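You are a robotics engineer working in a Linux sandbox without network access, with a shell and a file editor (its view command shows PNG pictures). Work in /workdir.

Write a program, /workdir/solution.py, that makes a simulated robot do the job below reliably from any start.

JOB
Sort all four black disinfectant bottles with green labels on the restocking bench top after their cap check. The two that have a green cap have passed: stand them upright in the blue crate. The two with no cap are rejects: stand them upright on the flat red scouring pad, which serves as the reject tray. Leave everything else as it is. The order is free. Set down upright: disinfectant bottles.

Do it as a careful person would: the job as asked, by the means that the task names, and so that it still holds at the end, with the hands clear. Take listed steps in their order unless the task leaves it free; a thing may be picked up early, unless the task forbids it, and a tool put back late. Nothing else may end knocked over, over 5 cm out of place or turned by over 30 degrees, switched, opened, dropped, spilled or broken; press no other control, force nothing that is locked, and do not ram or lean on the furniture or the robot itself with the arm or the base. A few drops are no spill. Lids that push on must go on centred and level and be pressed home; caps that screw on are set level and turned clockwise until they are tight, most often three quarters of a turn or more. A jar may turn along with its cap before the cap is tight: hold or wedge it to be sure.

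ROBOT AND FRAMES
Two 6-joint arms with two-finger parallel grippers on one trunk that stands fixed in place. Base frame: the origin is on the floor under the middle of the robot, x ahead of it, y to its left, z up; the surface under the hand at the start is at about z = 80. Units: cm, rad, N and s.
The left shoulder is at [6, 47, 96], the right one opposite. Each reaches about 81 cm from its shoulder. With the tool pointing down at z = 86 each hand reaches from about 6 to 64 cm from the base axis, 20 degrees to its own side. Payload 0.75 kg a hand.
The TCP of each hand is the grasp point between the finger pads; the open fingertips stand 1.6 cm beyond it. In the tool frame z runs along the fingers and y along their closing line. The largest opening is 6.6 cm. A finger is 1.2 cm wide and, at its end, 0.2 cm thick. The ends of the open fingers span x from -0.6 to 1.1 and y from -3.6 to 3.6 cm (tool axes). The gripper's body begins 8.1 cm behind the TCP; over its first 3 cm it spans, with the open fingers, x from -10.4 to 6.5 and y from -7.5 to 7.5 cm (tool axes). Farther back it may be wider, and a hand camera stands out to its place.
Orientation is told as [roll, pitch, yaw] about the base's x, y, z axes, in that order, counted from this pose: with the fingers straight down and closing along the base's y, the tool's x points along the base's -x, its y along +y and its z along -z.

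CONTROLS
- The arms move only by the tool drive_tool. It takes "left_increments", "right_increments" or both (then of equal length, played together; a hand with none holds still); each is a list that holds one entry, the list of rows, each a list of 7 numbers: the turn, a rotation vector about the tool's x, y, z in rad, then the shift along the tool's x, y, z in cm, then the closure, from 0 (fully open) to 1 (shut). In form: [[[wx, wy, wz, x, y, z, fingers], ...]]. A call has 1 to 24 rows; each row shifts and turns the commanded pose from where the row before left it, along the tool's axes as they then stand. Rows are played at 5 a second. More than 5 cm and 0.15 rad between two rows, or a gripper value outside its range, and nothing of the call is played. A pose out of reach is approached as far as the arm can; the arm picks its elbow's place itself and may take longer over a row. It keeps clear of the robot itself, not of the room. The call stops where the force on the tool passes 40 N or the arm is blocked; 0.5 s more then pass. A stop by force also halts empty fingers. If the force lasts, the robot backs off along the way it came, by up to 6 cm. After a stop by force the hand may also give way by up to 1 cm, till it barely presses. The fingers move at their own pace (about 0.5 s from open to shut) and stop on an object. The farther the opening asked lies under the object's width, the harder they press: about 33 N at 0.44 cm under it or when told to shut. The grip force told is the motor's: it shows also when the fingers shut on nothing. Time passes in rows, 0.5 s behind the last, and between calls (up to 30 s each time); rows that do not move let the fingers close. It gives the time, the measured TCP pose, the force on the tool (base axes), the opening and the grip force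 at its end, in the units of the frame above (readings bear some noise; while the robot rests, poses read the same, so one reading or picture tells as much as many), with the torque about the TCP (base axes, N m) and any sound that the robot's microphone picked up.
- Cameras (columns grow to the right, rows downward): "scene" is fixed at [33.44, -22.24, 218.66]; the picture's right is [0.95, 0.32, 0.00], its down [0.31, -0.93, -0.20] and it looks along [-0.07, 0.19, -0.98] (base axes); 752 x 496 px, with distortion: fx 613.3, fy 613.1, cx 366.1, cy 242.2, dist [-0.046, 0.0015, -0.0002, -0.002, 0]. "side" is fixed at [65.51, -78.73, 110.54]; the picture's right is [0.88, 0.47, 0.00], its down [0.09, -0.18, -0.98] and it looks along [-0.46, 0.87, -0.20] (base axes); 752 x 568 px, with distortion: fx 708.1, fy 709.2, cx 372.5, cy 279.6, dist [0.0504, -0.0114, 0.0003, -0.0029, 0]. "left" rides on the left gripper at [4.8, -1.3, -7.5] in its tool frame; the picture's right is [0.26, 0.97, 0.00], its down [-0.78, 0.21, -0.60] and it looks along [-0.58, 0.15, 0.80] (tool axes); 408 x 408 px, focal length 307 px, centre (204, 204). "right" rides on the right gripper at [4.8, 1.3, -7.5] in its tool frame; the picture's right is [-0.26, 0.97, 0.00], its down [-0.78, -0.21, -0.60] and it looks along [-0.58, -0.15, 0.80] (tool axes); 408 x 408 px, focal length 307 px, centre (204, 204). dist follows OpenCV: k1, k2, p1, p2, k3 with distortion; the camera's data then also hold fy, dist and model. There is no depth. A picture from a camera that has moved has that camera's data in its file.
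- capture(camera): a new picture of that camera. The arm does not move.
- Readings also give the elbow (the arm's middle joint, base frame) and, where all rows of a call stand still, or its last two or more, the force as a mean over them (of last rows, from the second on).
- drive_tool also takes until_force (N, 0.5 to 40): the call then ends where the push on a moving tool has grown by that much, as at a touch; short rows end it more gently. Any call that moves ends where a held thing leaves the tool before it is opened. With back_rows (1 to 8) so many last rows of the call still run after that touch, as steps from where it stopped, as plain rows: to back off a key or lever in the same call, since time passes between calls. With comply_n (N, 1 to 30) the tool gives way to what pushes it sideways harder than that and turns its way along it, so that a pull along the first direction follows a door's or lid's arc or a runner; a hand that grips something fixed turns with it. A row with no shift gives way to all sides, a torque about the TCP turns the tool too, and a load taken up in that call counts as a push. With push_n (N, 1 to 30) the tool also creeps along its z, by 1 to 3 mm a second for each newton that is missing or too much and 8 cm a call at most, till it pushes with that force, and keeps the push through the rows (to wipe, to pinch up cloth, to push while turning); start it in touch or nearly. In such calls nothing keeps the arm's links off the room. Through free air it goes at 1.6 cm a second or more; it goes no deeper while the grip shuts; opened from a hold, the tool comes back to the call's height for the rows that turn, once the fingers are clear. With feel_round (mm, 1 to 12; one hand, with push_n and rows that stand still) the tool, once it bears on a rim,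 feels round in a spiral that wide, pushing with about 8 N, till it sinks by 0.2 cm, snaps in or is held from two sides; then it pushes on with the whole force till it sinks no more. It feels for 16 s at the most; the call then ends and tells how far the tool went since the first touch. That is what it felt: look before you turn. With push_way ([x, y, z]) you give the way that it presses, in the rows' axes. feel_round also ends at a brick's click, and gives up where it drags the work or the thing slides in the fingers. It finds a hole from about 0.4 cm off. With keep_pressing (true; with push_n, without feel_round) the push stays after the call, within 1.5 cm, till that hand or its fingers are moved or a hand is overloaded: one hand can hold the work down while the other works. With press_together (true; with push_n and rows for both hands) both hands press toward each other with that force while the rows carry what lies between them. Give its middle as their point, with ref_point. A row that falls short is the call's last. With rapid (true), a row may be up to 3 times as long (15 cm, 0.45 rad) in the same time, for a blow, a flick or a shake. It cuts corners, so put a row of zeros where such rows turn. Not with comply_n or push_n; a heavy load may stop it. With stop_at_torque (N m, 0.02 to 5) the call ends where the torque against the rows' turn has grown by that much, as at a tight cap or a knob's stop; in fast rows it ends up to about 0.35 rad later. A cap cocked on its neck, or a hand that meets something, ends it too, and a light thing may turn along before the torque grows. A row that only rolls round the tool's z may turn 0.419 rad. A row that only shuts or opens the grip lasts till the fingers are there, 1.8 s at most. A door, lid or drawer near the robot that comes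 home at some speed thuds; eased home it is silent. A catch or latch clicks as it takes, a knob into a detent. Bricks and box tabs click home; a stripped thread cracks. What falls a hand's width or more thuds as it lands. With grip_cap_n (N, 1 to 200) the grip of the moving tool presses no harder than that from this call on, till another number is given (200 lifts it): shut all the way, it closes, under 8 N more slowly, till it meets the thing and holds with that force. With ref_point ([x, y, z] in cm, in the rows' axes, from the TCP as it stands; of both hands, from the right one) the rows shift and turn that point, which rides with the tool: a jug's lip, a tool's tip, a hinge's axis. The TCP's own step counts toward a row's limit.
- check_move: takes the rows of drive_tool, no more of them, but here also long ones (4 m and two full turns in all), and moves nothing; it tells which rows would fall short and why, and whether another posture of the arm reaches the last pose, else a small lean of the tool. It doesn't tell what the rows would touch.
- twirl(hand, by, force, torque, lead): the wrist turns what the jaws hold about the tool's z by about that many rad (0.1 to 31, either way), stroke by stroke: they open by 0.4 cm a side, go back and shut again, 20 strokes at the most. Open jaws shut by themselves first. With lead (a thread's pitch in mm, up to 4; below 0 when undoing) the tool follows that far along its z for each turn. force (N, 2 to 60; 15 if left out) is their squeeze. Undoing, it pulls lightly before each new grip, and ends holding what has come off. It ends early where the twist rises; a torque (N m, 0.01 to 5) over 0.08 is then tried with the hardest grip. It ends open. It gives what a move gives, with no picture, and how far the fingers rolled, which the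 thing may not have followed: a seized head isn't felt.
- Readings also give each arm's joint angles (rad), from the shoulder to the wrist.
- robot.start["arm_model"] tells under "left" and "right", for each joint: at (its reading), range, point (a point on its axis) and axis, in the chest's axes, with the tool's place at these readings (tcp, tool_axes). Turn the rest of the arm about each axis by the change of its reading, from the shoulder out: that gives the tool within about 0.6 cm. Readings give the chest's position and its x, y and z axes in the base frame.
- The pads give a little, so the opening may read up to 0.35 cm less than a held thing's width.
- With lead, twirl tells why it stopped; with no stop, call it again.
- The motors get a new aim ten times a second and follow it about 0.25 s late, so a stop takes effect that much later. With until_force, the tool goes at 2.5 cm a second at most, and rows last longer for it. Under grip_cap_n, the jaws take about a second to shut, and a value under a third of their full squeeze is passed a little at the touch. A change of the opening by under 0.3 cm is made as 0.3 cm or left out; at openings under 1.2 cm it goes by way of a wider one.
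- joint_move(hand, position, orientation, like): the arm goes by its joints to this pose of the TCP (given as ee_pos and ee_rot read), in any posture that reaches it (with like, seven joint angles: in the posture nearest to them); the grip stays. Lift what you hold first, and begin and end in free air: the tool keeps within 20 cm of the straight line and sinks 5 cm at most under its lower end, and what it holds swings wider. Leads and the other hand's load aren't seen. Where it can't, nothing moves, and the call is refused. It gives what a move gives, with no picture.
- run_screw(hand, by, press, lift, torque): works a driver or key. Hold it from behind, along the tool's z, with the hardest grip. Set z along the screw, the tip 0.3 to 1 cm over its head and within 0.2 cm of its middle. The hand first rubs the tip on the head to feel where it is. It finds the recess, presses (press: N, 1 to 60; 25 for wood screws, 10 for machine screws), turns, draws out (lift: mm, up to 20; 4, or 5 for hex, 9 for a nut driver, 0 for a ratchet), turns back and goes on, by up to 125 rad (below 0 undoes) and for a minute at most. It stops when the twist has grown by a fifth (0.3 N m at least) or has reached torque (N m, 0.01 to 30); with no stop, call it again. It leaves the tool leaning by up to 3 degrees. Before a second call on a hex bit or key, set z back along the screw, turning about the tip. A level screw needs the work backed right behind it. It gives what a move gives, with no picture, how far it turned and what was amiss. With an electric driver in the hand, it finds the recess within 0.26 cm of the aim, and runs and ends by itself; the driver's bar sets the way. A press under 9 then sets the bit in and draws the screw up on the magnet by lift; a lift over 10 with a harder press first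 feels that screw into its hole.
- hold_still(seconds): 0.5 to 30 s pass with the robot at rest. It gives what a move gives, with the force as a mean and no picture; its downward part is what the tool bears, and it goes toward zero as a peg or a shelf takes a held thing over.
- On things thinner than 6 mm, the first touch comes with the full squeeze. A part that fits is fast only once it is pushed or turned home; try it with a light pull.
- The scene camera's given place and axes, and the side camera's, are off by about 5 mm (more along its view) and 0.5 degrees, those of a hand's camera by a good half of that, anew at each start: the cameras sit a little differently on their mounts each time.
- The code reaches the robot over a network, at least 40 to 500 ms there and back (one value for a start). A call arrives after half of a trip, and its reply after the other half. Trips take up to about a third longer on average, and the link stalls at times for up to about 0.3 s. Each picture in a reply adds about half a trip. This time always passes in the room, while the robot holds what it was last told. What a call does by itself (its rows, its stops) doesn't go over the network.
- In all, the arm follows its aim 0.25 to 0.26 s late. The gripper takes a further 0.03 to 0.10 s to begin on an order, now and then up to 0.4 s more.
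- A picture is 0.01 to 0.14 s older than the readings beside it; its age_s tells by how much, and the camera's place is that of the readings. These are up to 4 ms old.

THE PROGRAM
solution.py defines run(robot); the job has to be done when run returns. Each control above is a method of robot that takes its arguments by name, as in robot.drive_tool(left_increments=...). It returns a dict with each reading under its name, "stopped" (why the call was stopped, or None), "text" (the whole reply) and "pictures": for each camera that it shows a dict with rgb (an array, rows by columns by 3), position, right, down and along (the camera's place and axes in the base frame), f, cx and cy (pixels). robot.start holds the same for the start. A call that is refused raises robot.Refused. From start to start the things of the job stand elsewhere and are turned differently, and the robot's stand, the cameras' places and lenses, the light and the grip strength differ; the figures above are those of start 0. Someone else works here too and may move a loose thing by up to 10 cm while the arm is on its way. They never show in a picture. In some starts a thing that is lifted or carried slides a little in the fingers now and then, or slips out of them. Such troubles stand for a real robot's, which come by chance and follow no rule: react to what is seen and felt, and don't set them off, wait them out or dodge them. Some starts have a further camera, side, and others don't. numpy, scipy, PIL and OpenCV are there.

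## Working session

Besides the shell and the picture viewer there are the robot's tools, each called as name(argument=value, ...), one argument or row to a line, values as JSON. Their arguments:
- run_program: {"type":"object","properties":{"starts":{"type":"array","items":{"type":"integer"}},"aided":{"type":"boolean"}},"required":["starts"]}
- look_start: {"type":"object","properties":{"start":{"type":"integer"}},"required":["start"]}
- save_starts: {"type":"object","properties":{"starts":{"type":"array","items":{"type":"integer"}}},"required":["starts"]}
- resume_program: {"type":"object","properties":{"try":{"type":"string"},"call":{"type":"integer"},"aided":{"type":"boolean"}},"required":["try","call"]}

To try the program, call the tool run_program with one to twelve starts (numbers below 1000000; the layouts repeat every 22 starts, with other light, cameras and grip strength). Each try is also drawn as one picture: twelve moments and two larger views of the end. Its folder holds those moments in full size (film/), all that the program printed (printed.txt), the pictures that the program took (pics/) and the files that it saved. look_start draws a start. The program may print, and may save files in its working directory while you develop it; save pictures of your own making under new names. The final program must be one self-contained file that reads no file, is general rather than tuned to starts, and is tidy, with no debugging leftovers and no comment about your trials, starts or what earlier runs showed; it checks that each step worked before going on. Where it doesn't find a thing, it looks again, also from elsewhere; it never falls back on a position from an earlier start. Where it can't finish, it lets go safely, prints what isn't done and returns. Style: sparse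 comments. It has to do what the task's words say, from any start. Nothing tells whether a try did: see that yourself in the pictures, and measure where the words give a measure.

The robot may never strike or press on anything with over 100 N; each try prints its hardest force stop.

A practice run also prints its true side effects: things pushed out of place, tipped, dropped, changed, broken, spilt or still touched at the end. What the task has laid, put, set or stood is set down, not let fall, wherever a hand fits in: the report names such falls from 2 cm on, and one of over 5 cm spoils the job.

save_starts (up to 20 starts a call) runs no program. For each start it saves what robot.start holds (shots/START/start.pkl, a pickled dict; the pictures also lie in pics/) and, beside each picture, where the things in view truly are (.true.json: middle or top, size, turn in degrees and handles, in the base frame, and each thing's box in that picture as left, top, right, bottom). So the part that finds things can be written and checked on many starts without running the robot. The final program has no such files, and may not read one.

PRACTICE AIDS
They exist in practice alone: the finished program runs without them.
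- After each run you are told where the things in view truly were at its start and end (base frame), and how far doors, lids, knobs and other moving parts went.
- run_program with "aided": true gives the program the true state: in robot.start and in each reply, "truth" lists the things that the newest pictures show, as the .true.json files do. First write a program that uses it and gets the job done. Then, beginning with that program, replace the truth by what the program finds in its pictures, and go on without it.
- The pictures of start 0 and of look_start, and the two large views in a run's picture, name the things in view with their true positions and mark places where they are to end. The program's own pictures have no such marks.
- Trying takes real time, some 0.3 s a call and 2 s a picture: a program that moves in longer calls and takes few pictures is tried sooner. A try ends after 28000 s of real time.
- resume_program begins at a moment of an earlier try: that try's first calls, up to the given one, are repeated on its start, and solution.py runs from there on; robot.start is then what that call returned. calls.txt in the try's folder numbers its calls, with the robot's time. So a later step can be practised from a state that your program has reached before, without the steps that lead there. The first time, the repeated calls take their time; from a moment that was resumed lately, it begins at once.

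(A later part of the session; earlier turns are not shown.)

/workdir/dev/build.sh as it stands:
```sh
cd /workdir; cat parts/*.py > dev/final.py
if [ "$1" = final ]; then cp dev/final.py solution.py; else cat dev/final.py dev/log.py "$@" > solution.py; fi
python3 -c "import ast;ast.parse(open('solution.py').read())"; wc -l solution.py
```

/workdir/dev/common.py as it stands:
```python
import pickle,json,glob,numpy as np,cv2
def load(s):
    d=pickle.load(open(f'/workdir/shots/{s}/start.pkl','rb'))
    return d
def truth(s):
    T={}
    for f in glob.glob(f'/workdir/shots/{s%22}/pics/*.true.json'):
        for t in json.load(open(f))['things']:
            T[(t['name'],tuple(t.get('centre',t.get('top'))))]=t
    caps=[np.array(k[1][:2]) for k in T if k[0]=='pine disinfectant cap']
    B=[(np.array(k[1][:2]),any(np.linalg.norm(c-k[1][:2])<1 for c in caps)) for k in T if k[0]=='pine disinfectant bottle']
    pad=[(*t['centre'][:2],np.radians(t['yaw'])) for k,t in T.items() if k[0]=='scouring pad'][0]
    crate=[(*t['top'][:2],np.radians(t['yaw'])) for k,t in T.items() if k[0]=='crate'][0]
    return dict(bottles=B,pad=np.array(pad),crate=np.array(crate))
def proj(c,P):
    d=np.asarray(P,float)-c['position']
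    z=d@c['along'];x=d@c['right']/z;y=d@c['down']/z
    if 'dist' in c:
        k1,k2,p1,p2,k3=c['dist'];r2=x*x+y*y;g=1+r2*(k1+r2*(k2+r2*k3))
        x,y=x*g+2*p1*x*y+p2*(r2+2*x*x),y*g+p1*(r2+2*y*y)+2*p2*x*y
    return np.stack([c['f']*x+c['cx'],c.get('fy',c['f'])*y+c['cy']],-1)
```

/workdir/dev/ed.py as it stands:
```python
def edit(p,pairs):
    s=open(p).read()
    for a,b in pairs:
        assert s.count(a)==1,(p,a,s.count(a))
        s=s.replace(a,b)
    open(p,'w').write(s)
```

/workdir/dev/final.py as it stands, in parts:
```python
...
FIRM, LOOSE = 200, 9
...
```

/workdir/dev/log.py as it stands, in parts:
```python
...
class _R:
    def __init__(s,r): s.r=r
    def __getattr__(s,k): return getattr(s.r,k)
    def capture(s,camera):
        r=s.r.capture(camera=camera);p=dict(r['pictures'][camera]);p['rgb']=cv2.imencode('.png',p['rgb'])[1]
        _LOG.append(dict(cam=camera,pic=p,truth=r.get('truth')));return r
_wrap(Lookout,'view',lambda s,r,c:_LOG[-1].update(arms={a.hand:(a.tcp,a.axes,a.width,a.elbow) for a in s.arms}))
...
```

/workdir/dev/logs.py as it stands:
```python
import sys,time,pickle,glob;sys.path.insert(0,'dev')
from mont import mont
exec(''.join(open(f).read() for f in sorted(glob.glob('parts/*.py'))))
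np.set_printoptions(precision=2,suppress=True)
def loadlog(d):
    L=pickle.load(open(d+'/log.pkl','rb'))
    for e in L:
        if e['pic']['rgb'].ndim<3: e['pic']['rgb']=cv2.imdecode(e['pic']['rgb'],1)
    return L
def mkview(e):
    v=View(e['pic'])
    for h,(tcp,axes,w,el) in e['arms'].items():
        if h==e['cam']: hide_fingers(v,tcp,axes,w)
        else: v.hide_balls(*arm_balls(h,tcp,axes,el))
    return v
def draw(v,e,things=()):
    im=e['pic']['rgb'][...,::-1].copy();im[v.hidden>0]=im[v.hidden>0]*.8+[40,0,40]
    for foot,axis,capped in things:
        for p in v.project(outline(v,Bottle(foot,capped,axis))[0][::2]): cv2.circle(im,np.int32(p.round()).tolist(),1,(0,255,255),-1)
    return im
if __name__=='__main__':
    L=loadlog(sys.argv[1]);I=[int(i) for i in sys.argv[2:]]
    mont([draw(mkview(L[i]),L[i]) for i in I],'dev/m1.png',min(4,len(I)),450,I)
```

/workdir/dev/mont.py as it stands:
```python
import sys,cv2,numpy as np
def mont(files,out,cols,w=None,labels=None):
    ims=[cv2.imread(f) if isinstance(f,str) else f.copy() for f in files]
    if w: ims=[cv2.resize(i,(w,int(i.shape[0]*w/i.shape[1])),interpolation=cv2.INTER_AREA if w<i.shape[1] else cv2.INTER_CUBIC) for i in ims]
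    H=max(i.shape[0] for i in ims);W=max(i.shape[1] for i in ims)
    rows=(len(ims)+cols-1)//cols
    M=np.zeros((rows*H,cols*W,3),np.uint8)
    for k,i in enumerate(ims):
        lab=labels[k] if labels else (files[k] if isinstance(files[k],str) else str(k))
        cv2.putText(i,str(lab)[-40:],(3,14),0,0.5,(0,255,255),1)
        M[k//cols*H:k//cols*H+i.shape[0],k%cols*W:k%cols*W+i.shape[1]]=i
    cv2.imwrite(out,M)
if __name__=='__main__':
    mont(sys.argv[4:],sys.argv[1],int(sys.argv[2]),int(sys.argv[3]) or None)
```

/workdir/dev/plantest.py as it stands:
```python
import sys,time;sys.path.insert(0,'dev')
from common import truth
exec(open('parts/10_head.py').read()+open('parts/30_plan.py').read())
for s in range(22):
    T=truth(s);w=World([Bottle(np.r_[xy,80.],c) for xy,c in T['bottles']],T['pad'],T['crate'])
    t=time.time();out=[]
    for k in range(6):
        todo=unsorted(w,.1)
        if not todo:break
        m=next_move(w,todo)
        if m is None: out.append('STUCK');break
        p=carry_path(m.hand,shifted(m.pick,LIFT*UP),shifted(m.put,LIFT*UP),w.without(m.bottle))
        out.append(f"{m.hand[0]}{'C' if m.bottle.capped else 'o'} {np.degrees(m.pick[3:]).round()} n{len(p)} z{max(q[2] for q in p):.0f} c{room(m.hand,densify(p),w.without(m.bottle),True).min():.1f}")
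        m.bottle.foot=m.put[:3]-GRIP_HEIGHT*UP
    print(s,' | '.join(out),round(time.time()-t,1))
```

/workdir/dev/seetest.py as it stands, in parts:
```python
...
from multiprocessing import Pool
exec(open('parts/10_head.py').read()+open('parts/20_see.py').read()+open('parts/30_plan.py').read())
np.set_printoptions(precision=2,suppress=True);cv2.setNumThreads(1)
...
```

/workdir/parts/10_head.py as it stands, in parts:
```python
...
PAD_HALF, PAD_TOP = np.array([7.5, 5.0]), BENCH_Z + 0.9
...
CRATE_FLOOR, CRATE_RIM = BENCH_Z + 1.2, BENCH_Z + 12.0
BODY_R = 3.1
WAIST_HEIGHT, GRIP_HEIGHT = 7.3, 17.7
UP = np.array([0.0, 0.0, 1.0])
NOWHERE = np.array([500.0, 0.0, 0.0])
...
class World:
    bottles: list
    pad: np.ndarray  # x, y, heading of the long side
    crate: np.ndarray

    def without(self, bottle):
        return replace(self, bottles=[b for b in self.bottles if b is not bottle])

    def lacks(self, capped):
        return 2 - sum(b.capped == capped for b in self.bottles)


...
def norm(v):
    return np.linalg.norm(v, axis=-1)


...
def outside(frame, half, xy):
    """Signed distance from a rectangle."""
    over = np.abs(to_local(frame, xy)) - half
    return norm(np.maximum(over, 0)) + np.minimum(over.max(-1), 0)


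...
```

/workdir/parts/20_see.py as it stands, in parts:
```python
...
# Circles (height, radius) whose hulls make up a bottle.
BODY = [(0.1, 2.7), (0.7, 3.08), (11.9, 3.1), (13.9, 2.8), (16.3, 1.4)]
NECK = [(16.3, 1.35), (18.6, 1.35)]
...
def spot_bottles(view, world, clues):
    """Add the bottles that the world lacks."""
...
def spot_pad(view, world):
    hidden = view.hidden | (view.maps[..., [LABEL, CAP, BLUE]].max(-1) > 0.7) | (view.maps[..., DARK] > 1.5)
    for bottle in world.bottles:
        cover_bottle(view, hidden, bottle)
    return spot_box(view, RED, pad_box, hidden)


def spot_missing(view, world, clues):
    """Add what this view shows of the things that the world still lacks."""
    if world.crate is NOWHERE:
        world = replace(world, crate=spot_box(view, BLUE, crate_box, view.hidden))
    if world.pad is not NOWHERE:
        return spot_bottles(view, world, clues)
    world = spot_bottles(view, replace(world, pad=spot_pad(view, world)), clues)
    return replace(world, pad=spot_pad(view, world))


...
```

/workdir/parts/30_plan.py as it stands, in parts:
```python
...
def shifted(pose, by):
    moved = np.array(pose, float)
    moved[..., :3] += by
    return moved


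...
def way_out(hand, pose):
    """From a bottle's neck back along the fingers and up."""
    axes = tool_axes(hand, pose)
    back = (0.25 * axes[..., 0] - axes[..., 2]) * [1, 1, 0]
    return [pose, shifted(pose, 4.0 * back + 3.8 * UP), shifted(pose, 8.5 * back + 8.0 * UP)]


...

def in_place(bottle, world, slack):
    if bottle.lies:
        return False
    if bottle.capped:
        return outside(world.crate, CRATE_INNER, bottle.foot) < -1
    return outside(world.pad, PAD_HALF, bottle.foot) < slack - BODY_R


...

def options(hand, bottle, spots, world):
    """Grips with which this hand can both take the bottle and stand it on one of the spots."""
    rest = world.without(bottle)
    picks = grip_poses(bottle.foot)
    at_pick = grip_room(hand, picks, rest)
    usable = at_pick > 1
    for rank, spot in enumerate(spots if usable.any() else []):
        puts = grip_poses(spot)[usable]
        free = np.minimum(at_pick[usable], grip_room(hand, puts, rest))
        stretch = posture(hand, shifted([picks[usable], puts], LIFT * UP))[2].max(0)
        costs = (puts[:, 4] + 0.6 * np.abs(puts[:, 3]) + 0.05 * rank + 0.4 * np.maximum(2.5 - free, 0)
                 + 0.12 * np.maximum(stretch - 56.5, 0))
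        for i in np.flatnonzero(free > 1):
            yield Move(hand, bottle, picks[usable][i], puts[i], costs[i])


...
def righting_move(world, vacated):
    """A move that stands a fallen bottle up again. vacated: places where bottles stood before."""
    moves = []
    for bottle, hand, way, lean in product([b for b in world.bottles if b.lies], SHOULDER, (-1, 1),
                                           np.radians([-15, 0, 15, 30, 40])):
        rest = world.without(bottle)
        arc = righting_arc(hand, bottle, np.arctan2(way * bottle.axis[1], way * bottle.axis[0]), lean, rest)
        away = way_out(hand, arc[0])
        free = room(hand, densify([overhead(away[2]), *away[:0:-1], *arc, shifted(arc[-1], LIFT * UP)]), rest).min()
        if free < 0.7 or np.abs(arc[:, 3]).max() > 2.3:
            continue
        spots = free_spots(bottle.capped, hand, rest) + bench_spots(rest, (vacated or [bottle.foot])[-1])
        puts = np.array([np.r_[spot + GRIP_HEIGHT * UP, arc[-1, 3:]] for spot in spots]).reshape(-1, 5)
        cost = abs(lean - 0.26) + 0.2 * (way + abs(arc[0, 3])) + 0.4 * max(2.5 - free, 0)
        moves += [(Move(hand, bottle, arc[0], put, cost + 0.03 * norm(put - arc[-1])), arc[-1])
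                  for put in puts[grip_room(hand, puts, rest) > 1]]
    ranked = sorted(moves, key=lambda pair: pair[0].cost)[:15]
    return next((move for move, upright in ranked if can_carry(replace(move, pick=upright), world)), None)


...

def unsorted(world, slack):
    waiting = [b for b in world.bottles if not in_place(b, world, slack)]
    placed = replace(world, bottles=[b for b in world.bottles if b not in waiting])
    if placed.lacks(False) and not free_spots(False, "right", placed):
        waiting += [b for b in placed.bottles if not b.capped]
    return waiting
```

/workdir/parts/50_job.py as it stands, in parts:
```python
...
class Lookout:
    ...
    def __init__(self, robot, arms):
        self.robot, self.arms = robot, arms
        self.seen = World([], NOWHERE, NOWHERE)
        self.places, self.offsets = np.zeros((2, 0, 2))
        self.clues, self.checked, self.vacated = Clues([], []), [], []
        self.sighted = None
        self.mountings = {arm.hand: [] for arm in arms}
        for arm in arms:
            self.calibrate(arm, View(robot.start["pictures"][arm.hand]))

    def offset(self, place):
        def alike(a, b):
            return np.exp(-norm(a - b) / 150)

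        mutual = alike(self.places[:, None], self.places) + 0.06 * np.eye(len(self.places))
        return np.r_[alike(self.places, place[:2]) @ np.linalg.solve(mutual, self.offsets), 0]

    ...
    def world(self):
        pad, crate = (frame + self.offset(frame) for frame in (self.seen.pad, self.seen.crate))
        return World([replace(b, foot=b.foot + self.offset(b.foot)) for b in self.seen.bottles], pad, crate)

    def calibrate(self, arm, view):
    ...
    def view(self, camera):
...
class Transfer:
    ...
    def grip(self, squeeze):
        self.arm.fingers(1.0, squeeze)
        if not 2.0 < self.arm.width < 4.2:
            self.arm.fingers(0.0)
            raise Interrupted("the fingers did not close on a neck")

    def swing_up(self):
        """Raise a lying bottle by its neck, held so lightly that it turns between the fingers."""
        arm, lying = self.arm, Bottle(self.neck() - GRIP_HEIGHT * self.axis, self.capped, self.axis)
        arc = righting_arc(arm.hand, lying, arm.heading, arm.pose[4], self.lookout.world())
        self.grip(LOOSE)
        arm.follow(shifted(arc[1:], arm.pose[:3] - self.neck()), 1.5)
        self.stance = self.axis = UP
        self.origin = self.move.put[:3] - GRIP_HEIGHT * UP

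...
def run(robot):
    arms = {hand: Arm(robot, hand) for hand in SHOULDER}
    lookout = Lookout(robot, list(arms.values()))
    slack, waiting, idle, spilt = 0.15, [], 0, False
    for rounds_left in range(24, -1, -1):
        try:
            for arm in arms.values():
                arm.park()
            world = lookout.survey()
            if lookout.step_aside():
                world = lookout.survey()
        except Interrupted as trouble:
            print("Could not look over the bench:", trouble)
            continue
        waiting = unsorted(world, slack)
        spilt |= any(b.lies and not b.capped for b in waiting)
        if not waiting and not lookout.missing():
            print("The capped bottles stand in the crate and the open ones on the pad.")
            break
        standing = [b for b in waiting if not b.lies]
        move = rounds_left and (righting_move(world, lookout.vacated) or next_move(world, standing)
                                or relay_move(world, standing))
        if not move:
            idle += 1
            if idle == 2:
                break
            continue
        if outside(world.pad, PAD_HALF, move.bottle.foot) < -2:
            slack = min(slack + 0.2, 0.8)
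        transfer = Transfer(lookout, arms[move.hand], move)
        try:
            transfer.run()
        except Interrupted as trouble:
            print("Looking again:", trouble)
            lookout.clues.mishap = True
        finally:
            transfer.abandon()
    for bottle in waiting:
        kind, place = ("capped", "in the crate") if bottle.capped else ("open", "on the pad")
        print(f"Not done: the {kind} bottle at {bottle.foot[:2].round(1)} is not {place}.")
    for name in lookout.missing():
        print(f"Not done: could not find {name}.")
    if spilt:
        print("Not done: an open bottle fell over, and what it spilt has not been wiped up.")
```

```bash
cd /workdir && sh dev/build.sh; grep -v glance runs/020_start120/trace.txt | awk '/^move left/{exit} {print}' | cut -c1-210 | sed 's/  */ /g; s/C\[[^]]*\] //g; s/crate\[[^]]*\]//'; echo; head -16 runs/020_start123/trace.txt | cut -c1-200 | sed 's/  */ /g'; python3 dev/logs.py runs/020_start123 0 1 2 4 5 6 7 8
```

```text
1286 solution.py
survey o[ 34.3 -19.4 80. ] o[ 48.8 -25.1 80. ] pad[ 60.67 -36.8 1.71]  local []
move right [ 34.27 -19.42 97.7 0. 0.35] [ 61.07 -33.01 98.6 0. 0.35]
 sight 1 [ 35.91 -19.14 97.36] moved [ 1.64 0.27 -0.34] tool [-3.14 -0.76 10.02] axis [-3.9 3.6] w 6.6
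 sight 3 [ 35.39 -19.05 97.4 ] moved [-0.52 0.1 0.04] tool [-0.97 0.45 3.97] axis [-3.4 3.3] w 6.6
 sight 4 [ 35.13 -18.79 97.42] moved [-0.26 0.26 0.02] tool [-0.27 0.32 0.54] axis [-3.6 3.5] w 6.6
 tie [ 34.27 -19.42 80. ] [0.86 0.63]
 sight 5 [ 35.18 -19.12 101.01] moved [-0.09 -0.03 0.1 ] tool [-0.29 0.04 0.45] axis [-1.3 2.6] w 2.7
 carried [ 35.41 -18.96 102.2 ] neck [ 35.18 -19.12 101.01] F [ 2. 1.7 -14.3]
 sight 7 [ 41.76 -30.17 101.78] moved [-0.07 -0.08 0.02] tool [-0.21 -0. 0.39] axis [-1.4 2. ] w 2.7
 carried [ 42. -30. 102.2] neck [ 41.76 -30.17 101.78] F [ 3. 2.4 -5.4]
 sight 8 [ 45.83 -34.05 102.47] moved [ 0.22 0.02 -0.06] tool [-0.39 -0.06 0.52] axis [-1.2 2.1] w 2.7
 carried [ 46. -34. 102.2] neck [ 45.83 -34.05 102.47] F [-15.1 -4.2 -10.8]
 sight 9 [ 55.42 -34.03 102.32] moved [-0.2 0.01 0.08] tool [-0.24 0.01 0.38] axis [-1.8 2.4] w 2.7
 carried [ 56. -34. 102.2] neck [ 55.42 -34.03 102.32] F [-20.1 -5.4 -11.2]
 sight 10 [ 61.45 -32.5 102.89] moved [-0.02 0.09 0.03] tool [-0.25 0.1 0.36] axis [-1.2 2.9] w 2.7
 carried [ 61.72 -32.53 103.1 ] neck [ 61.45 -32.5 102.89] F [-24.7 -6.3 -11.2]
 down [ 0.04 -0.05 0.1 ] F [23.9 6.3 9.2]
 sight 12 [ 61.12 -32.28 98.19] moved [-0.74 0.7 0.15] tool [0.23 0.96 0.04] axis [-1.3 4.7] w 6.6
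 tie [ 59.88 -32.2 80.9 ] [ 1.24 -0.08]
survey o[ 48.9 -25. 80. ] o[ 59.9 -32.2 80.9] pad[ 60.63 -36.61 1.71]  local [array([4.46, 0.12])]
move right [ 49.9 -24.77 97.7 0.35 0.35] [ 61.36 -40.39 98.6 0.35 0.35]
 sight 14 [ 50.34 -25.73 97.07] moved [ 0.44 -0.96 -0.63] tool [-1.6 -0.64 9.7 ] axis [-2.7 4.2] w 6.6
 sight 16 [ 50.07 -25.33 97.08] moved [-0.27 0.41 0.01] tool [-1.06 0.57 4.32] axis [-2.6 4.5] w 6.6
 sight 17 [ 50. -25.03 97.21] moved [-0.07 0.3 0.13] tool [-0.54 0.28 0.51] axis [-2.4 4.7] w 6.6
 tie [ 48.88 -25.01 80. ] [ 1.12 -0.02]
 sight 18 [ 49.88 -25.36 101.08] moved [0.02 0. 0.15] tool [-0.41 -0.01 0.43] axis [0.4 2.3] w 2.68
 carried [ 50.08 -25.34 102.2 ] neck [ 49.88 -25.36 101.08] F [ -9.3 -2.8 -11.5]
 sight 20 [ 52.17 -38.1 100.67] moved [-0.04 -0.01 -0.01] tool [-0.37 0.01 0.42] axis [0.4 2.2] w 2.68
 carried [ 52. -38. 102.2] neck [ 52.17 -38.1 100.67] F [22.1 3.7 0. ]
 sight 21 [ 57.62 -42.13 102.18] moved [ 0. -0.06 0.06] tool [-0.37 -0.05 0.36] axis [-1. 1.8] w 2.68
 carried [ 58. -42. 102.2] neck [ 57.62 -42.13 102.18] F [-14.9 0.6 -7.3]
 sight 22 [ 61.12 -40.74 102.74] moved [-0.07 0.05 0.03] tool [-0.34 0.02 0.31] axis [-0.9 1.7] w 2.68
 carried [ 61.38 -40.43 103.1 ] neck [ 61.12 -40.74 102.74] F [-26.7 -2. -13. ]
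 down [ 0.09 0.01 -0. ] F [19.9 0.9 12.2]
 sight 24 [ 60.98 -40.08 98.07] moved [-0.69 0.89 0.01] tool [-0.13 1.13 0.24] axis [-2.3 4.5] w 6.58
 tie [ 60.25 -40. 80. ] [ 0.72 -0.08]
survey o[ 60.1 -32.4 80. ] o[ 60.3 -40. 80. ] pad[ 60.74 -36.94 1.7 ]  local []
move right [ 61.15 -32.47 97.7 -0.7 0.44] [ 59.6 -33.04 98.6 -0.7 0.44]
 sight 26 [ 62.14 -32.85 98.71] moved [ 0.99 -0.38 1.01] tool [-3.21 -0.13 8.94] axis [0.2 3.3] w 6.58
 sight 28 [ 61.77 -32.75 98.56] moved [-0.37 0.1 -0.16] tool [-0.43 -0.13 4.52] axis [-0.5 3.4] w 6.58
 sight 29 [ 61.4 -32.36 98.66] moved [-0.37 0.39 0.1 ] tool [0.07 0.1 0.36] axis [-0.5 3.2] w 6.58
 sight 30 [ 61.38 -32.28 98.76] moved [-0.02 0.07 0.1 ] tool [-0.51 0.14 0.38] axis [-1. 4.] w 6.58
 tie [ 60.07 -32.41 80. ] [1.31 0.13]
 weak 31 0.5
 sight 31 [ 61.17 -32.51 104.28] moved [ 0.12 -0.17 -0.1 ] tool [-0.47 -0.1 0.7 ] axis [-0.7 2.2] w 2.68
 carried [ 61.25 -32.38 103.1 ] neck [ 61.17 -32.51 104.28] F [-28.4 -10.6 -15.5]
 sight 33 [ 59.8 -32.92 102.1 ] moved [-0.11 0.05 0. ] tool [-0.36 -0.1 0.65] axis [0.6 3. ] w 2.68
 carried [ 59.65 -33. 103.1 ] neck [ 59.66 -32.96 103.63] F [ -4.9 -1.8 -13.7]
 down [-0.21 -0.22 -0.82] F [23.8 9.4 4.8]
 sight 35 [ 59.33 -33.3 98.41] moved [-0. 0.24 -0.45] tool [-0.09 0.13 1.02] axis [1.2 2.8] w 6.58
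 tie [ 57.43 -33.1 80.9 ] [ 1.9 -0.19]
survey o[ 57.4 -33.1 80.9] o[ 60. -39.7 80.9] pad[ 60.74 -36.95 1.7 ]  local [array([4.18, 2.47]), array([-2.62, 1.25])]
move right [ 58.87 -33.18 98.6 -0.7 0.35] [ 59.64 -32.96 98.6 -0.7 0.35]
 sight 37 [ 59.57 -33.71 98.49] moved [ 0.7 -0.54 -0.11] tool [-3.23 -0.14 9.07] axis [-1.3 4. ] w 6.58
 sight 39 [ 59.5 -33.65 98.13] moved [-0.07 0.06 -0.35] tool [-0.75 0.01 4.59] axis [1.2 3. ] w 6.58
 sight 40 [ 59.15 -33.25 98.34] moved [-0.35 0.4 0.2 ] tool [0.07 0.27 0.1 ] axis [0.6 3.2] w 6.58
 sight 41 [ 59.31 -33.42 98.31] moved [ 0.15 -0.18 -0.03] tool [-0.39 -0.08 1.21] axis [1.2 2.3] w 6.58
 sight 42 [ 59.23 -33.26 98.34] moved [-0.07 0.17 0.03] tool [-0.24 0.08 0.39] axis [0.7 3. ] w 6.58
 tie [ 57.43 -33.1 80.9 ] [ 1.81 -0.15]
 sight 43 [ 58.79 -33.62 103.05] moved [-0.26 -0.05 -0.1 ] tool [-0.11 -0.15 0.6 ] axis [-0.9 0.9] w 2.68
 carried [ 59.34 -33.39 103.1 ] neck [ 58.79 -33.62 103.05] F [-26. -8.6 -13.8]
 down [ 0.1 -0.1 -0.06] F [20.6 7.5 12.1]
 sight 45 [ 59.45 -32.73 98.43] moved [0.15 1.12 0.33] tool [0.11 0.91 0.15] axis [-1. 4.5] w 6.58
 tie [ 57.92 -32.73 80.9 ] [1.53 0. ]
survey o[ 57.9 -32.7 80.9] o[ 60.2 -39.8 80.9] pad[ 60.79 -36.96 1.71]  local [array([4.54, 1.93]), array([-2.7 , 1.09])]

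survey C[31.7 5.4 80. ] C[34.4 18.4 80. ] o[ 42.1 -13.6 80. ] o[45.2 4.3 80. ] pad[66.1 -3.78 2.21] crate[61.71 28.64 1.47] local []
move right [ 42.05 -13.64 97.7 0. 1.31] [69.02 -6.22 98.6 0. 1.31]
 weak 1 0.19
 !! sight the hand camera does not show the bottle where it should be
survey C[31.7 5.4 80. ] C[34.4 18.4 80. ] o[45.2 4.3 80. ] o[ 42.1 -13.7 80. ] pad[66.08 -3.76 2.2 ] crate[61.6 28.69 1.48] local []
move right [ 42.08 -13.69 97.7 0. 1.31] [68.99 -6.21 98.6 0. 1.31]
 weak 3 0.2
 !! sight the hand camera does not show the bottle where it should be
survey C[31.7 5.4 80. ] C[34.4 18.4 80. ] o[45.2 4.3 80. ] o[35.7 -8. 83.1]LIES-46 pad[66.09 -3.76 2.2 ] crate[61.62 28.67 1.48] local []
move right [45.18 4.3 97.7 0. 1.13] [67.54 -7.28 98.6 0. 1.13]
 sight 8 [44.96 3.48 97.03] moved [-0.22 -0.82 -0.67] tool [ 4.04 -0.16 10.69] axis [ 0.1 -0.1] w 6.6
 glance C[31.7 5.4 80. ] C[34.4 18.4 80. ] o[35.7 -8. 83.1]LIES-46 o[ 42. -13.6 80. ] pad[66.09 -3.76 2.2 ] crate[61.62 28.67 1.48]
 sight 10 [44.65 3.18 97.41] moved [-0.31 -0.3 0.38] tool [1.67 0.04 4.71] axis [0.2 0.2] w 6.6
 sight 11 [44.48 2.99 97.57] moved [-0.16 -0.19 0.17] tool [-0.35 0.18 -0.05] axis [-0.9 0. ] w 6.6
 sight 12 [44.44 2.99 97.57] moved [-0.04 0.01 -0. ] tool [-1.1 0.01 -0.05] axis [-1.1 -0.4] w 6.6
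 sight 13 [44.46 2.99 97.54] moved [ 0.02 -0. -0.03] tool [-0.4 -0.05 0.2 ] axis [-0.6 0.4] w 6.6
```

View /workdir/dev/m1.png

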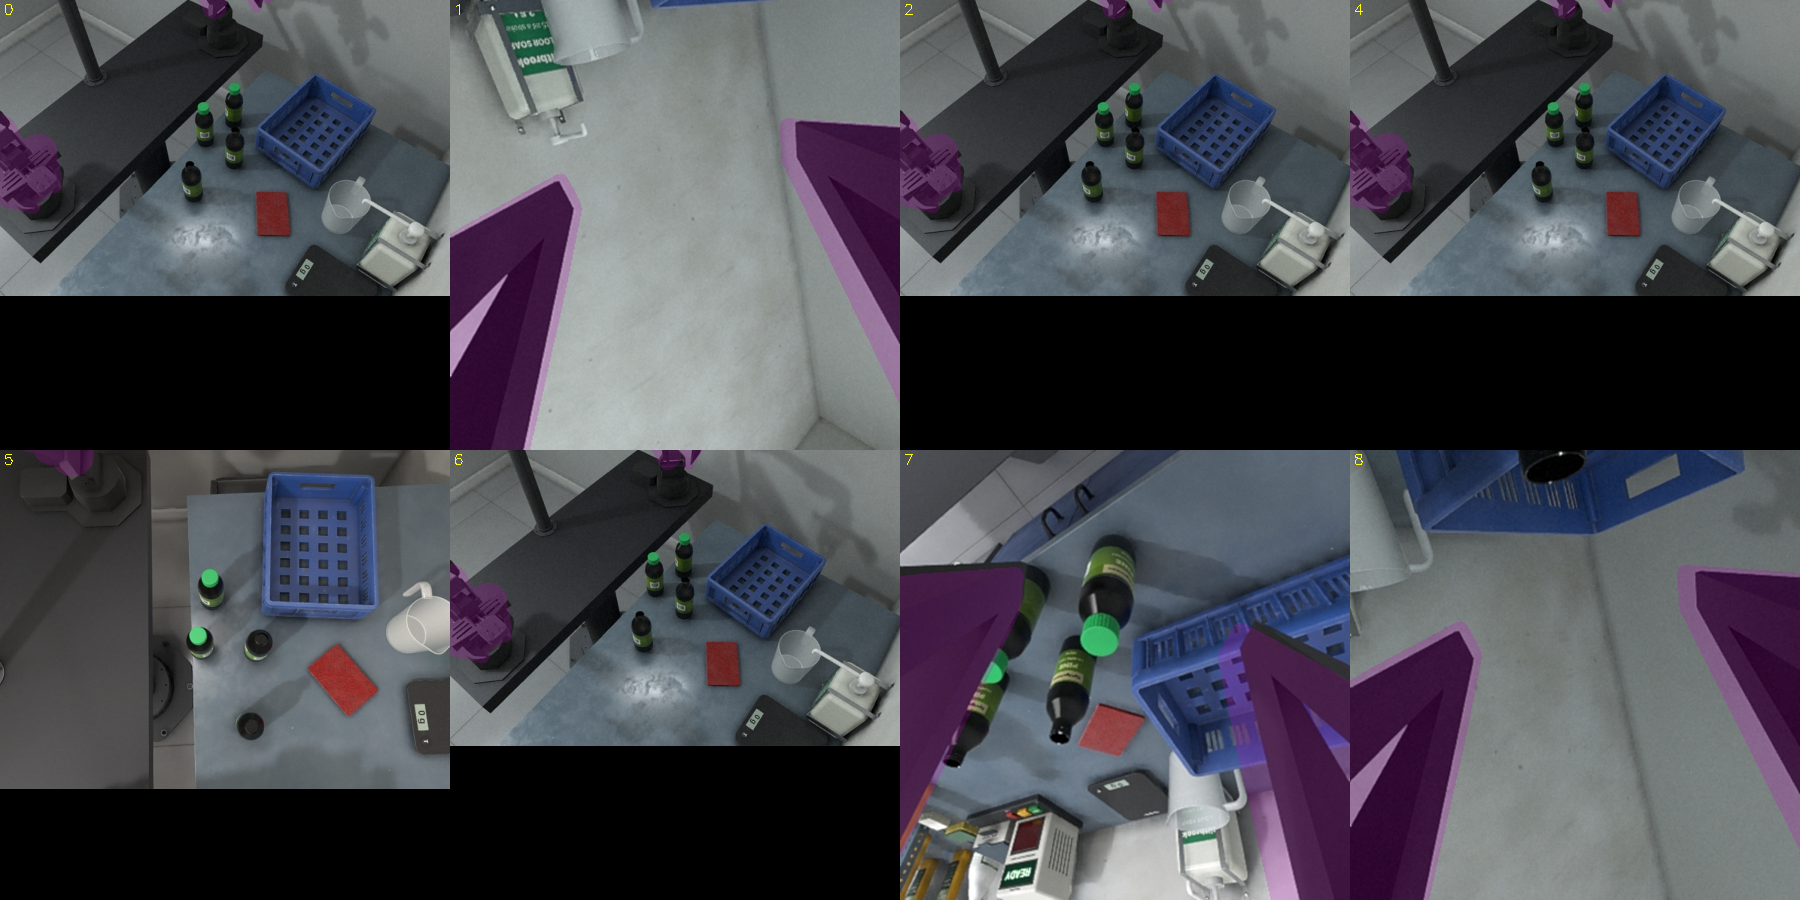

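```bash
cd /workdir && cp -r parts dev/parts_v10 && python3 - <<'E'
import sys;sys.path.insert(0,'dev')
from ed import edit
edit('parts/10_head.py',[('BODY_R = 3.1\n','BODY_R, BASE_R = 3.1, 2.7\n'),
('''    crate: np.ndarray

''','''    crate: np.ndarray
    failed_grips: tuple = ()

''')])
edit('parts/20_see.py',[('''    if world.pad is not NOWHERE:
        return spot_bottles(view, world, clues)
    world = spot_bottles(view, replace(world, pad=spot_pad(view, world)), clues)
    return replace(world, pad=spot_pad(view, world))
''','''    if world.pad is NOWHERE:
        draft = spot_bottles(view, replace(world, pad=spot_pad(view, world)), clues)
        world = replace(world, pad=spot_pad(view, draft))
    return spot_bottles(view, world, clues)
'''),('BODY = [(0.1, 2.7), (0.7, 3.08), (11.9, 3.1),','BODY = [(0.1, BASE_R), (0.7, 3.08), (11.9, BODY_R),')])
edit('parts/30_plan.py',[('''    """From a bottle's neck back along the fingers and up."""
''','''    """From a bottle's neck back along the fingers and up, no higher than keeps it in the hand camera's view."""
'''),
('''    return [pose, shifted(pose, 4.0 * back + 3.8 * UP), shifted(pose, 8.5 * back + 8.0 * UP)]
''','''    rise = np.minimum(1.45 * np.cos(pose[..., 4:]), 1) * UP
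    return [pose, shifted(pose, 4.0 * back + 3.8 * rise), shifted(pose, 8.5 * back + 8.0 * rise)]
'''),
('def in_place(bottle, world, slack):','def in_place(bottle, world, margin):'),
('< slack - BODY_R','< -margin'),
('''def unsorted(world, slack):
    waiting = [b for b in world.bottles if not in_place(b, world, slack)]''','''def unsorted(world, margin):
    waiting = [b for b in world.bottles if not in_place(b, world, margin)]'''),
('''def options(hand''','''def failures(world, picks):
    return (norm((picks[..., None, :] - np.reshape(world.failed_grips, (-1, 5))) * [1, 1, 1, 12, 12]) < 2).sum(-1)


def options(hand'''),
('''    usable = at_pick > 1
''','''    usable = (at_pick > 1) & (failures(world, picks) < 4)
'''),
('''                 + 0.12 * np.maximum(stretch - 56.5, 0))''','''                 + 0.12 * np.maximum(stretch - 56.5, 0) + 0.1 * failures(world, picks[usable]) ** 2)'''),
('''        if free < 0.7 or np.abs(arc[:, 3]).max() > 2.3:''','''        if free < 0.7 or np.abs(arc[:, 3]).max() > 2.3 or failures(world, arc[0]) > 1:''')])
edit('parts/50_job.py',[('''        self.sighted = None
        self.mountings''','''        self.sighted, self.failed_grips = None, ()
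        self.mountings'''),
('''        return World([replace(b, foot=b.foot + self.offset(b.foot)) for b in self.seen.bottles], pad, crate)
''','''        bottles = [replace(b, foot=b.foot + self.offset(b.foot)) for b in self.seen.bottles]
        return World(bottles, pad, crate, self.failed_grips)
'''),
('''        self.grip(LOOSE)
''','''        self.grip(LOOSE)
        if not self.capped:
            print("Not done: an open bottle fell over, and what it spilt has not been wiped up.")
'''),
('slack, waiting, idle, spilt = 0.15, [], 0, False','margin, waiting, idle = BASE_R, [], 0'),
('''unsorted(world, slack)
        spilt |= any(b.lies and not b.capped for b in waiting)
''','''unsorted(world, margin)
'''),
('''        if not move:
            idle += 1
            if idle == 2:
                break
            continue
        if outside(world.pad, PAD_HALF, move.bottle.foot) < -2:
            slack = min(slack + 0.2, 0.8)
''','''        if not move or outside(world.pad, PAD_HALF, move.bottle.foot) < -2:
            margin = max(margin - 0.25, 2.0)
        if not move:
            idle += 1
            if idle == 3:
                break
            continue
'''),
('''            lookout.clues.mishap = True
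''','''            lookout.clues.mishap = True
            lookout.failed_grips += (move.pick,)
'''),
('''    if spilt:
        print("Not done: an open bottle fell over, and what it spilt has not been wiped up.")
''','')])
E
sed -i 's/unsorted(w,.1)/unsorted(w,2.7)/' dev/plantest.py; sh dev/build.sh; python3 dev/plantest.py | sed 's/ n[0-9] z[0-9]* c[0-9.]*//g; s/[][.]//g; s/  */ /g' | tr '\n' ';'; grep -v glance runs/020_start121/trace.txt | awk '/^move left/{f=1} f' | head -9 | cut -c1-150
```

```text
1293 solution.py
move left [33.01 12.71 97.7   0.    0.26] [56.28 27.45 98.9   0.    0.26]
  sight 24 [33.56 12.49 97.67] moved [ 0.55 -0.22 -0.03] tool [-2.67  0.23  8.9 ] axis [-3.  -1.3] w 6.6
  sight 26 [33.27 12.41 97.9 ] moved [-0.29 -0.09  0.23] tool [-1.11 -0.38  3.71] axis [-1.9 -1.3] w 6.6
  sight 27 [33.31 12.13 97.58] moved [ 0.05 -0.28 -0.32] tool [-0.36 -0.17  1.04] axis [-2.3 -1.7] w 6.6
  sight 28 [33.3  12.13 97.62] moved [-0.01  0.    0.04] tool [-0.39 -0.11  0.58] axis [-2.2 -1.6] w 6.6
  tie [32.53 12.07 80.  ] [0.76 0.05]
survey C[30.1 -5.8 80. ] o[ 64.7 -18.1  80.9] C[32.5 12.1 80. ] o[ 62.5 -24.9  80.9] pad[ 64.11 -22.18   1.4 ] crate[60.39 21.47  1.57] local [array([
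move left [30.8  -5.37 97.7   0.    0.44] [60.94 27.14 98.9   0.    0.44]
  sight 30 [31.71 -5.78 97.22] moved [ 0.91 -0.41 -0.48] tool [-2.38  0.63 10.11] axis [-2.8 -1.3] w 6.6sed: -e expression #1, char 52: unterminated 's' command
Exception ignored on flushing sys.stdout:
BrokenPipeError: [Errno 32] Broken pipe
```

resume_program(
  try="015_start105",
  call=117,
)

```text
start 105: the program crashed; ended at 171 s after 0 calls; force stops 0; side effects: pine tipped; pine is still touched; pine/cap is still touched; pine was dropped, not set down; picture: runs/023_start105/film.png
truly, at the start (base frame, cm): pine disinfectant bottle middle [34.3, 30.0, 89.3], turned 170.0 degrees; crate top [54.6, 22.0, 81.2], turned -90.0 degrees; pine disinfectant bottle middle [32.6, 5.0, 89.3], turned 63.0 degrees; pine disinfectant bottle middle [35.4, -14.8, 89.3], turned -61.0 degrees; scouring pad middle [59.5, -17.3, 80.5], turned 124.0 degrees; pine disinfectant bottle middle [39.0, -27.9, 89.3], turned -2.0 degrees; pine disinfectant cap middle [32.6, 5.0, 97.9], turned 63.0 degrees; pine disinfectant cap middle [34.3, 30.0, 97.9], turned 170.0 degrees; plastic crate middle [54.6, 22.0, 86.0], turned -90.0 degrees
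truly, at the end (base frame, cm): pine disinfectant bottle middle [34.3, 30.0, 89.3], turned 170.0 degrees; crate top [54.6, 22.0, 81.2], turned -90.0 degrees; pine disinfectant bottle middle [24.0, 15.6, 84.1], turned 116.0 degrees; pine disinfectant bottle middle [56.8, -14.8, 90.0], turned -76.0 degrees; scouring pad middle [59.5, -17.3, 80.4], turned 124.0 degrees; pine disinfectant bottle middle [61.8, -20.6, 90.0], turned -7.0 degrees; pine disinfectant cap middle [34.3, 30.0, 97.9], turned 170.0 degrees; bathroom cleaner cap middle [60.0, -60.0, 104.0], turned -95.0 degrees; pine disinfectant cap middle [15.4, 16.4, 85.2], turned 116.0 degrees; bathroom cleaner bottle middle [60.0, -60.0, 92.1], turned -95.0 degrees
truly, parts that move: kitchen scale tare button slides from 0 (shut) to 2 (open) mm: -0 at the start, -0 to -0 on the way, -0 at the end; print key slides from 0 (shut) to 4 (open) mm: -0 at the start, -0 to -0 on the way, -0 at the end; clear key slides from 0 (shut) to 4 (open) mm: -0 at the start, -0 to -0 on the way, -0 at the end; checker power switch turns from 8 (shut) to -8 (open) degrees: -8 at the start, -8 to -8 on the way, -8 at the end; floor soap pump slides from 0 (shut) to 30 (open) mm: -0 at the start, -0 to -0 on the way, -0 at the end
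Traceback (most recent call last):
  File "solution.py", line 1291, in run
    try: _run(_R(robot))
         ~~~~^^^^^^^^^^^
  File "solution.py", line 1215, in run
    lookout = Lookout(robot, list(arms.values()))
  File "solution.py", line 946, in __init__
    self.calibrate(arm, View(robot.start["pictures"][arm.hand]))
                             ~~~~~~~~~~~~~~~~~~~~~~~^^^^^^^^^^
KeyError: 'left'
```

```bash
cd /workdir && python3 - <<'E'
import sys;sys.path.insert(0,'dev')
from ed import edit
edit('dev/log.py',[('''    def __init__(s,r): s.r=r
''','''    def __init__(s,r):
        s.r=r;s.start=r.start
        if 'left' not in r.start['pictures']:
            s.start=dict(r.hold_still(seconds=4));s.start['pictures']={c:r.capture(camera=c)['pictures'][c] for c in ('scene','left','right')}
''')])
E
sh dev/build.sh; python3 dev/plantest.py | python3 -c "
import sys,re
for l in sys.stdin: print(re.sub(r' +',' ',re.sub(r'[\[\].]','',re.sub(r' n\d z\d+ c[\d.]+','',l.strip())[:-4])),end='; ')"
```

```text
1296 solution.py
0 ro 0 15 | ro 20 15 | lC 0 15 | lC 0 15; 1 ro 0 15 | ro 0 25 | lC 0 15 | lC 0 15; 2 ro 0 50 | ro 0 30 | lC 0 15 | lC 0 15; 3 ro 0 70 | ro 0 45 | lC 0 15 | lC 0 15; 4 ro 0 15 | ro 0 15 | lC 0 15 | lC 0 35; 5 ro 0 35 | ro 0 15 | lC 0 15 | lC 0 25; 6 ro 0 25 | ro 0 15 | lC 0 15 | lC 0 15; 7 ro 0 15 | ro 0 15 | lC 0 15 | lC 0 30; 8 ro 0 20 | ro 0 15 | lC 0 15 | lC 0 15; 9 ro 0 45 | ro 0 40 | lC 0 35 | lC 0 25; 10 ro 0 20 | ro 20 20 | lC 0 25 | lC 0 45; 11 ro 0 45 | ro 0 30 | lC 0 25 | lC 0 30; 12 ro 0 60 | ro 0 45 | lC 0 15 | lC 0 30; 13 ro 0 70 | ro 0 60 | lC 0 20 | lC 0 15; 14 ro 0 50 | ro 0 30 | lC 0 15 | lC 0 15; 15 ro 0 15 | ro 0 15 | lC 0 15 | lC 0 25; 16 ro 0 45 | ro 0 25 | lC 0 15 | lC 0 30; 17 ro 0 35 | ro -20 30 | lC 0 15 | lC 0 15; 18 ro 0 55 |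 ro 0 35 | lC 0 15 | lC 0 45; 19 ro 0 35 | ro 0 25 | lC 0 20 | lC 0 15; 20 ro 0 60 | ro 0 40 | lC 0 15 | lC 0 40; 21 ro 0 35 | ro 0 25 | lC 0 15 | lC 0 20; 
```

resume_program(
  try="015_start105",
  call=117,
)

```text
start 105: the program ran to its end; ended at 336 s after 114 calls; force stops 0; side effects: none; picture: runs/024_start105/film.png
truly, at the start (base frame, cm): pine disinfectant bottle middle [34.3, 30.0, 89.3], turned 170.0 degrees; crate top [54.6, 22.0, 81.2], turned -90.0 degrees; pine disinfectant bottle middle [32.6, 5.0, 89.3], turned 63.0 degrees; pine disinfectant bottle middle [35.4, -14.8, 89.3], turned -61.0 degrees; scouring pad middle [59.5, -17.3, 80.5], turned 124.0 degrees; pine disinfectant bottle middle [39.0, -27.9, 89.3], turned -2.0 degrees; pine disinfectant cap middle [32.6, 5.0, 97.9], turned 63.0 degrees; pine disinfectant cap middle [34.3, 30.0, 97.9], turned 170.0 degrees; plastic crate middle [54.6, 22.0, 86.0], turned -90.0 degrees
truly, at the end (base frame, cm): pine disinfectant bottle middle [54.2, 27.0, 90.5], turned 179.0 degrees; crate top [54.6, 22.0, 81.2], turned -90.0 degrees; pine disinfectant bottle middle [49.8, 16.5, 90.5], turned 174.0 degrees; pine disinfectant bottle middle [56.8, -14.8, 90.0], turned -76.0 degrees; scouring pad middle [59.5, -17.3, 80.4], turned 124.0 degrees; pine disinfectant bottle middle [61.8, -20.6, 90.0], turned -7.0 degrees; pine disinfectant cap middle [54.2, 27.0, 99.1], turned 179.0 degrees; bathroom cleaner cap middle [60.0, -60.0, 104.0], turned -95.0 degrees; pine disinfectant cap middle [49.8, 16.5, 99.1], turned 174.0 degrees; bathroom cleaner bottle middle [60.0, -60.0, 92.1], turned -95.0 degrees
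The capped bottles stand in the crate and the open ones on the pad.
```

```bash
cd /workdir && grep -n "^survey\|^move" runs/024_start105/trace.txt | cut -c1-150 | sed 's/  */ /g'; python3 dev/logs.py runs/020_start126 37 38 40
```

```text
1:survey C[34.2 29.6 80. ] o[ 56.1 -15.2 80.9] o[ 60.8 -20.3 80.9] pad[ 59.23 -17.46 2.18] crate[54.15 21.18 1.55] local [array([3.63, 1.32]), ar
2:move left [34.17 29.57 97.7 0. 0.26] [54.27 26.68 98.9 0. 0.26]
24:survey C[53.9 26.7 81.2] o[ 56.1 -15.3 80.9] o[ 60.8 -20.3 80.9] C[33.8 14.6 83.1]LIES172 pad[ 59.21 -17.46 2.17] crate[53.96 21.18 1.59] loca
25:move left [16.38 17.06 83.1 1.1 0.26] [49.78 15.68 98.9 0.68 0.26]
50:survey C[49.2 16. 81.2] C[53.9 26.5 81.2] o[ 56.1 -15.2 80.9] o[ 60.8 -20.3 80.9] pad[ 59.22 -17.46 2.17] crate[53.99 21.21 1.59] local [arra
```

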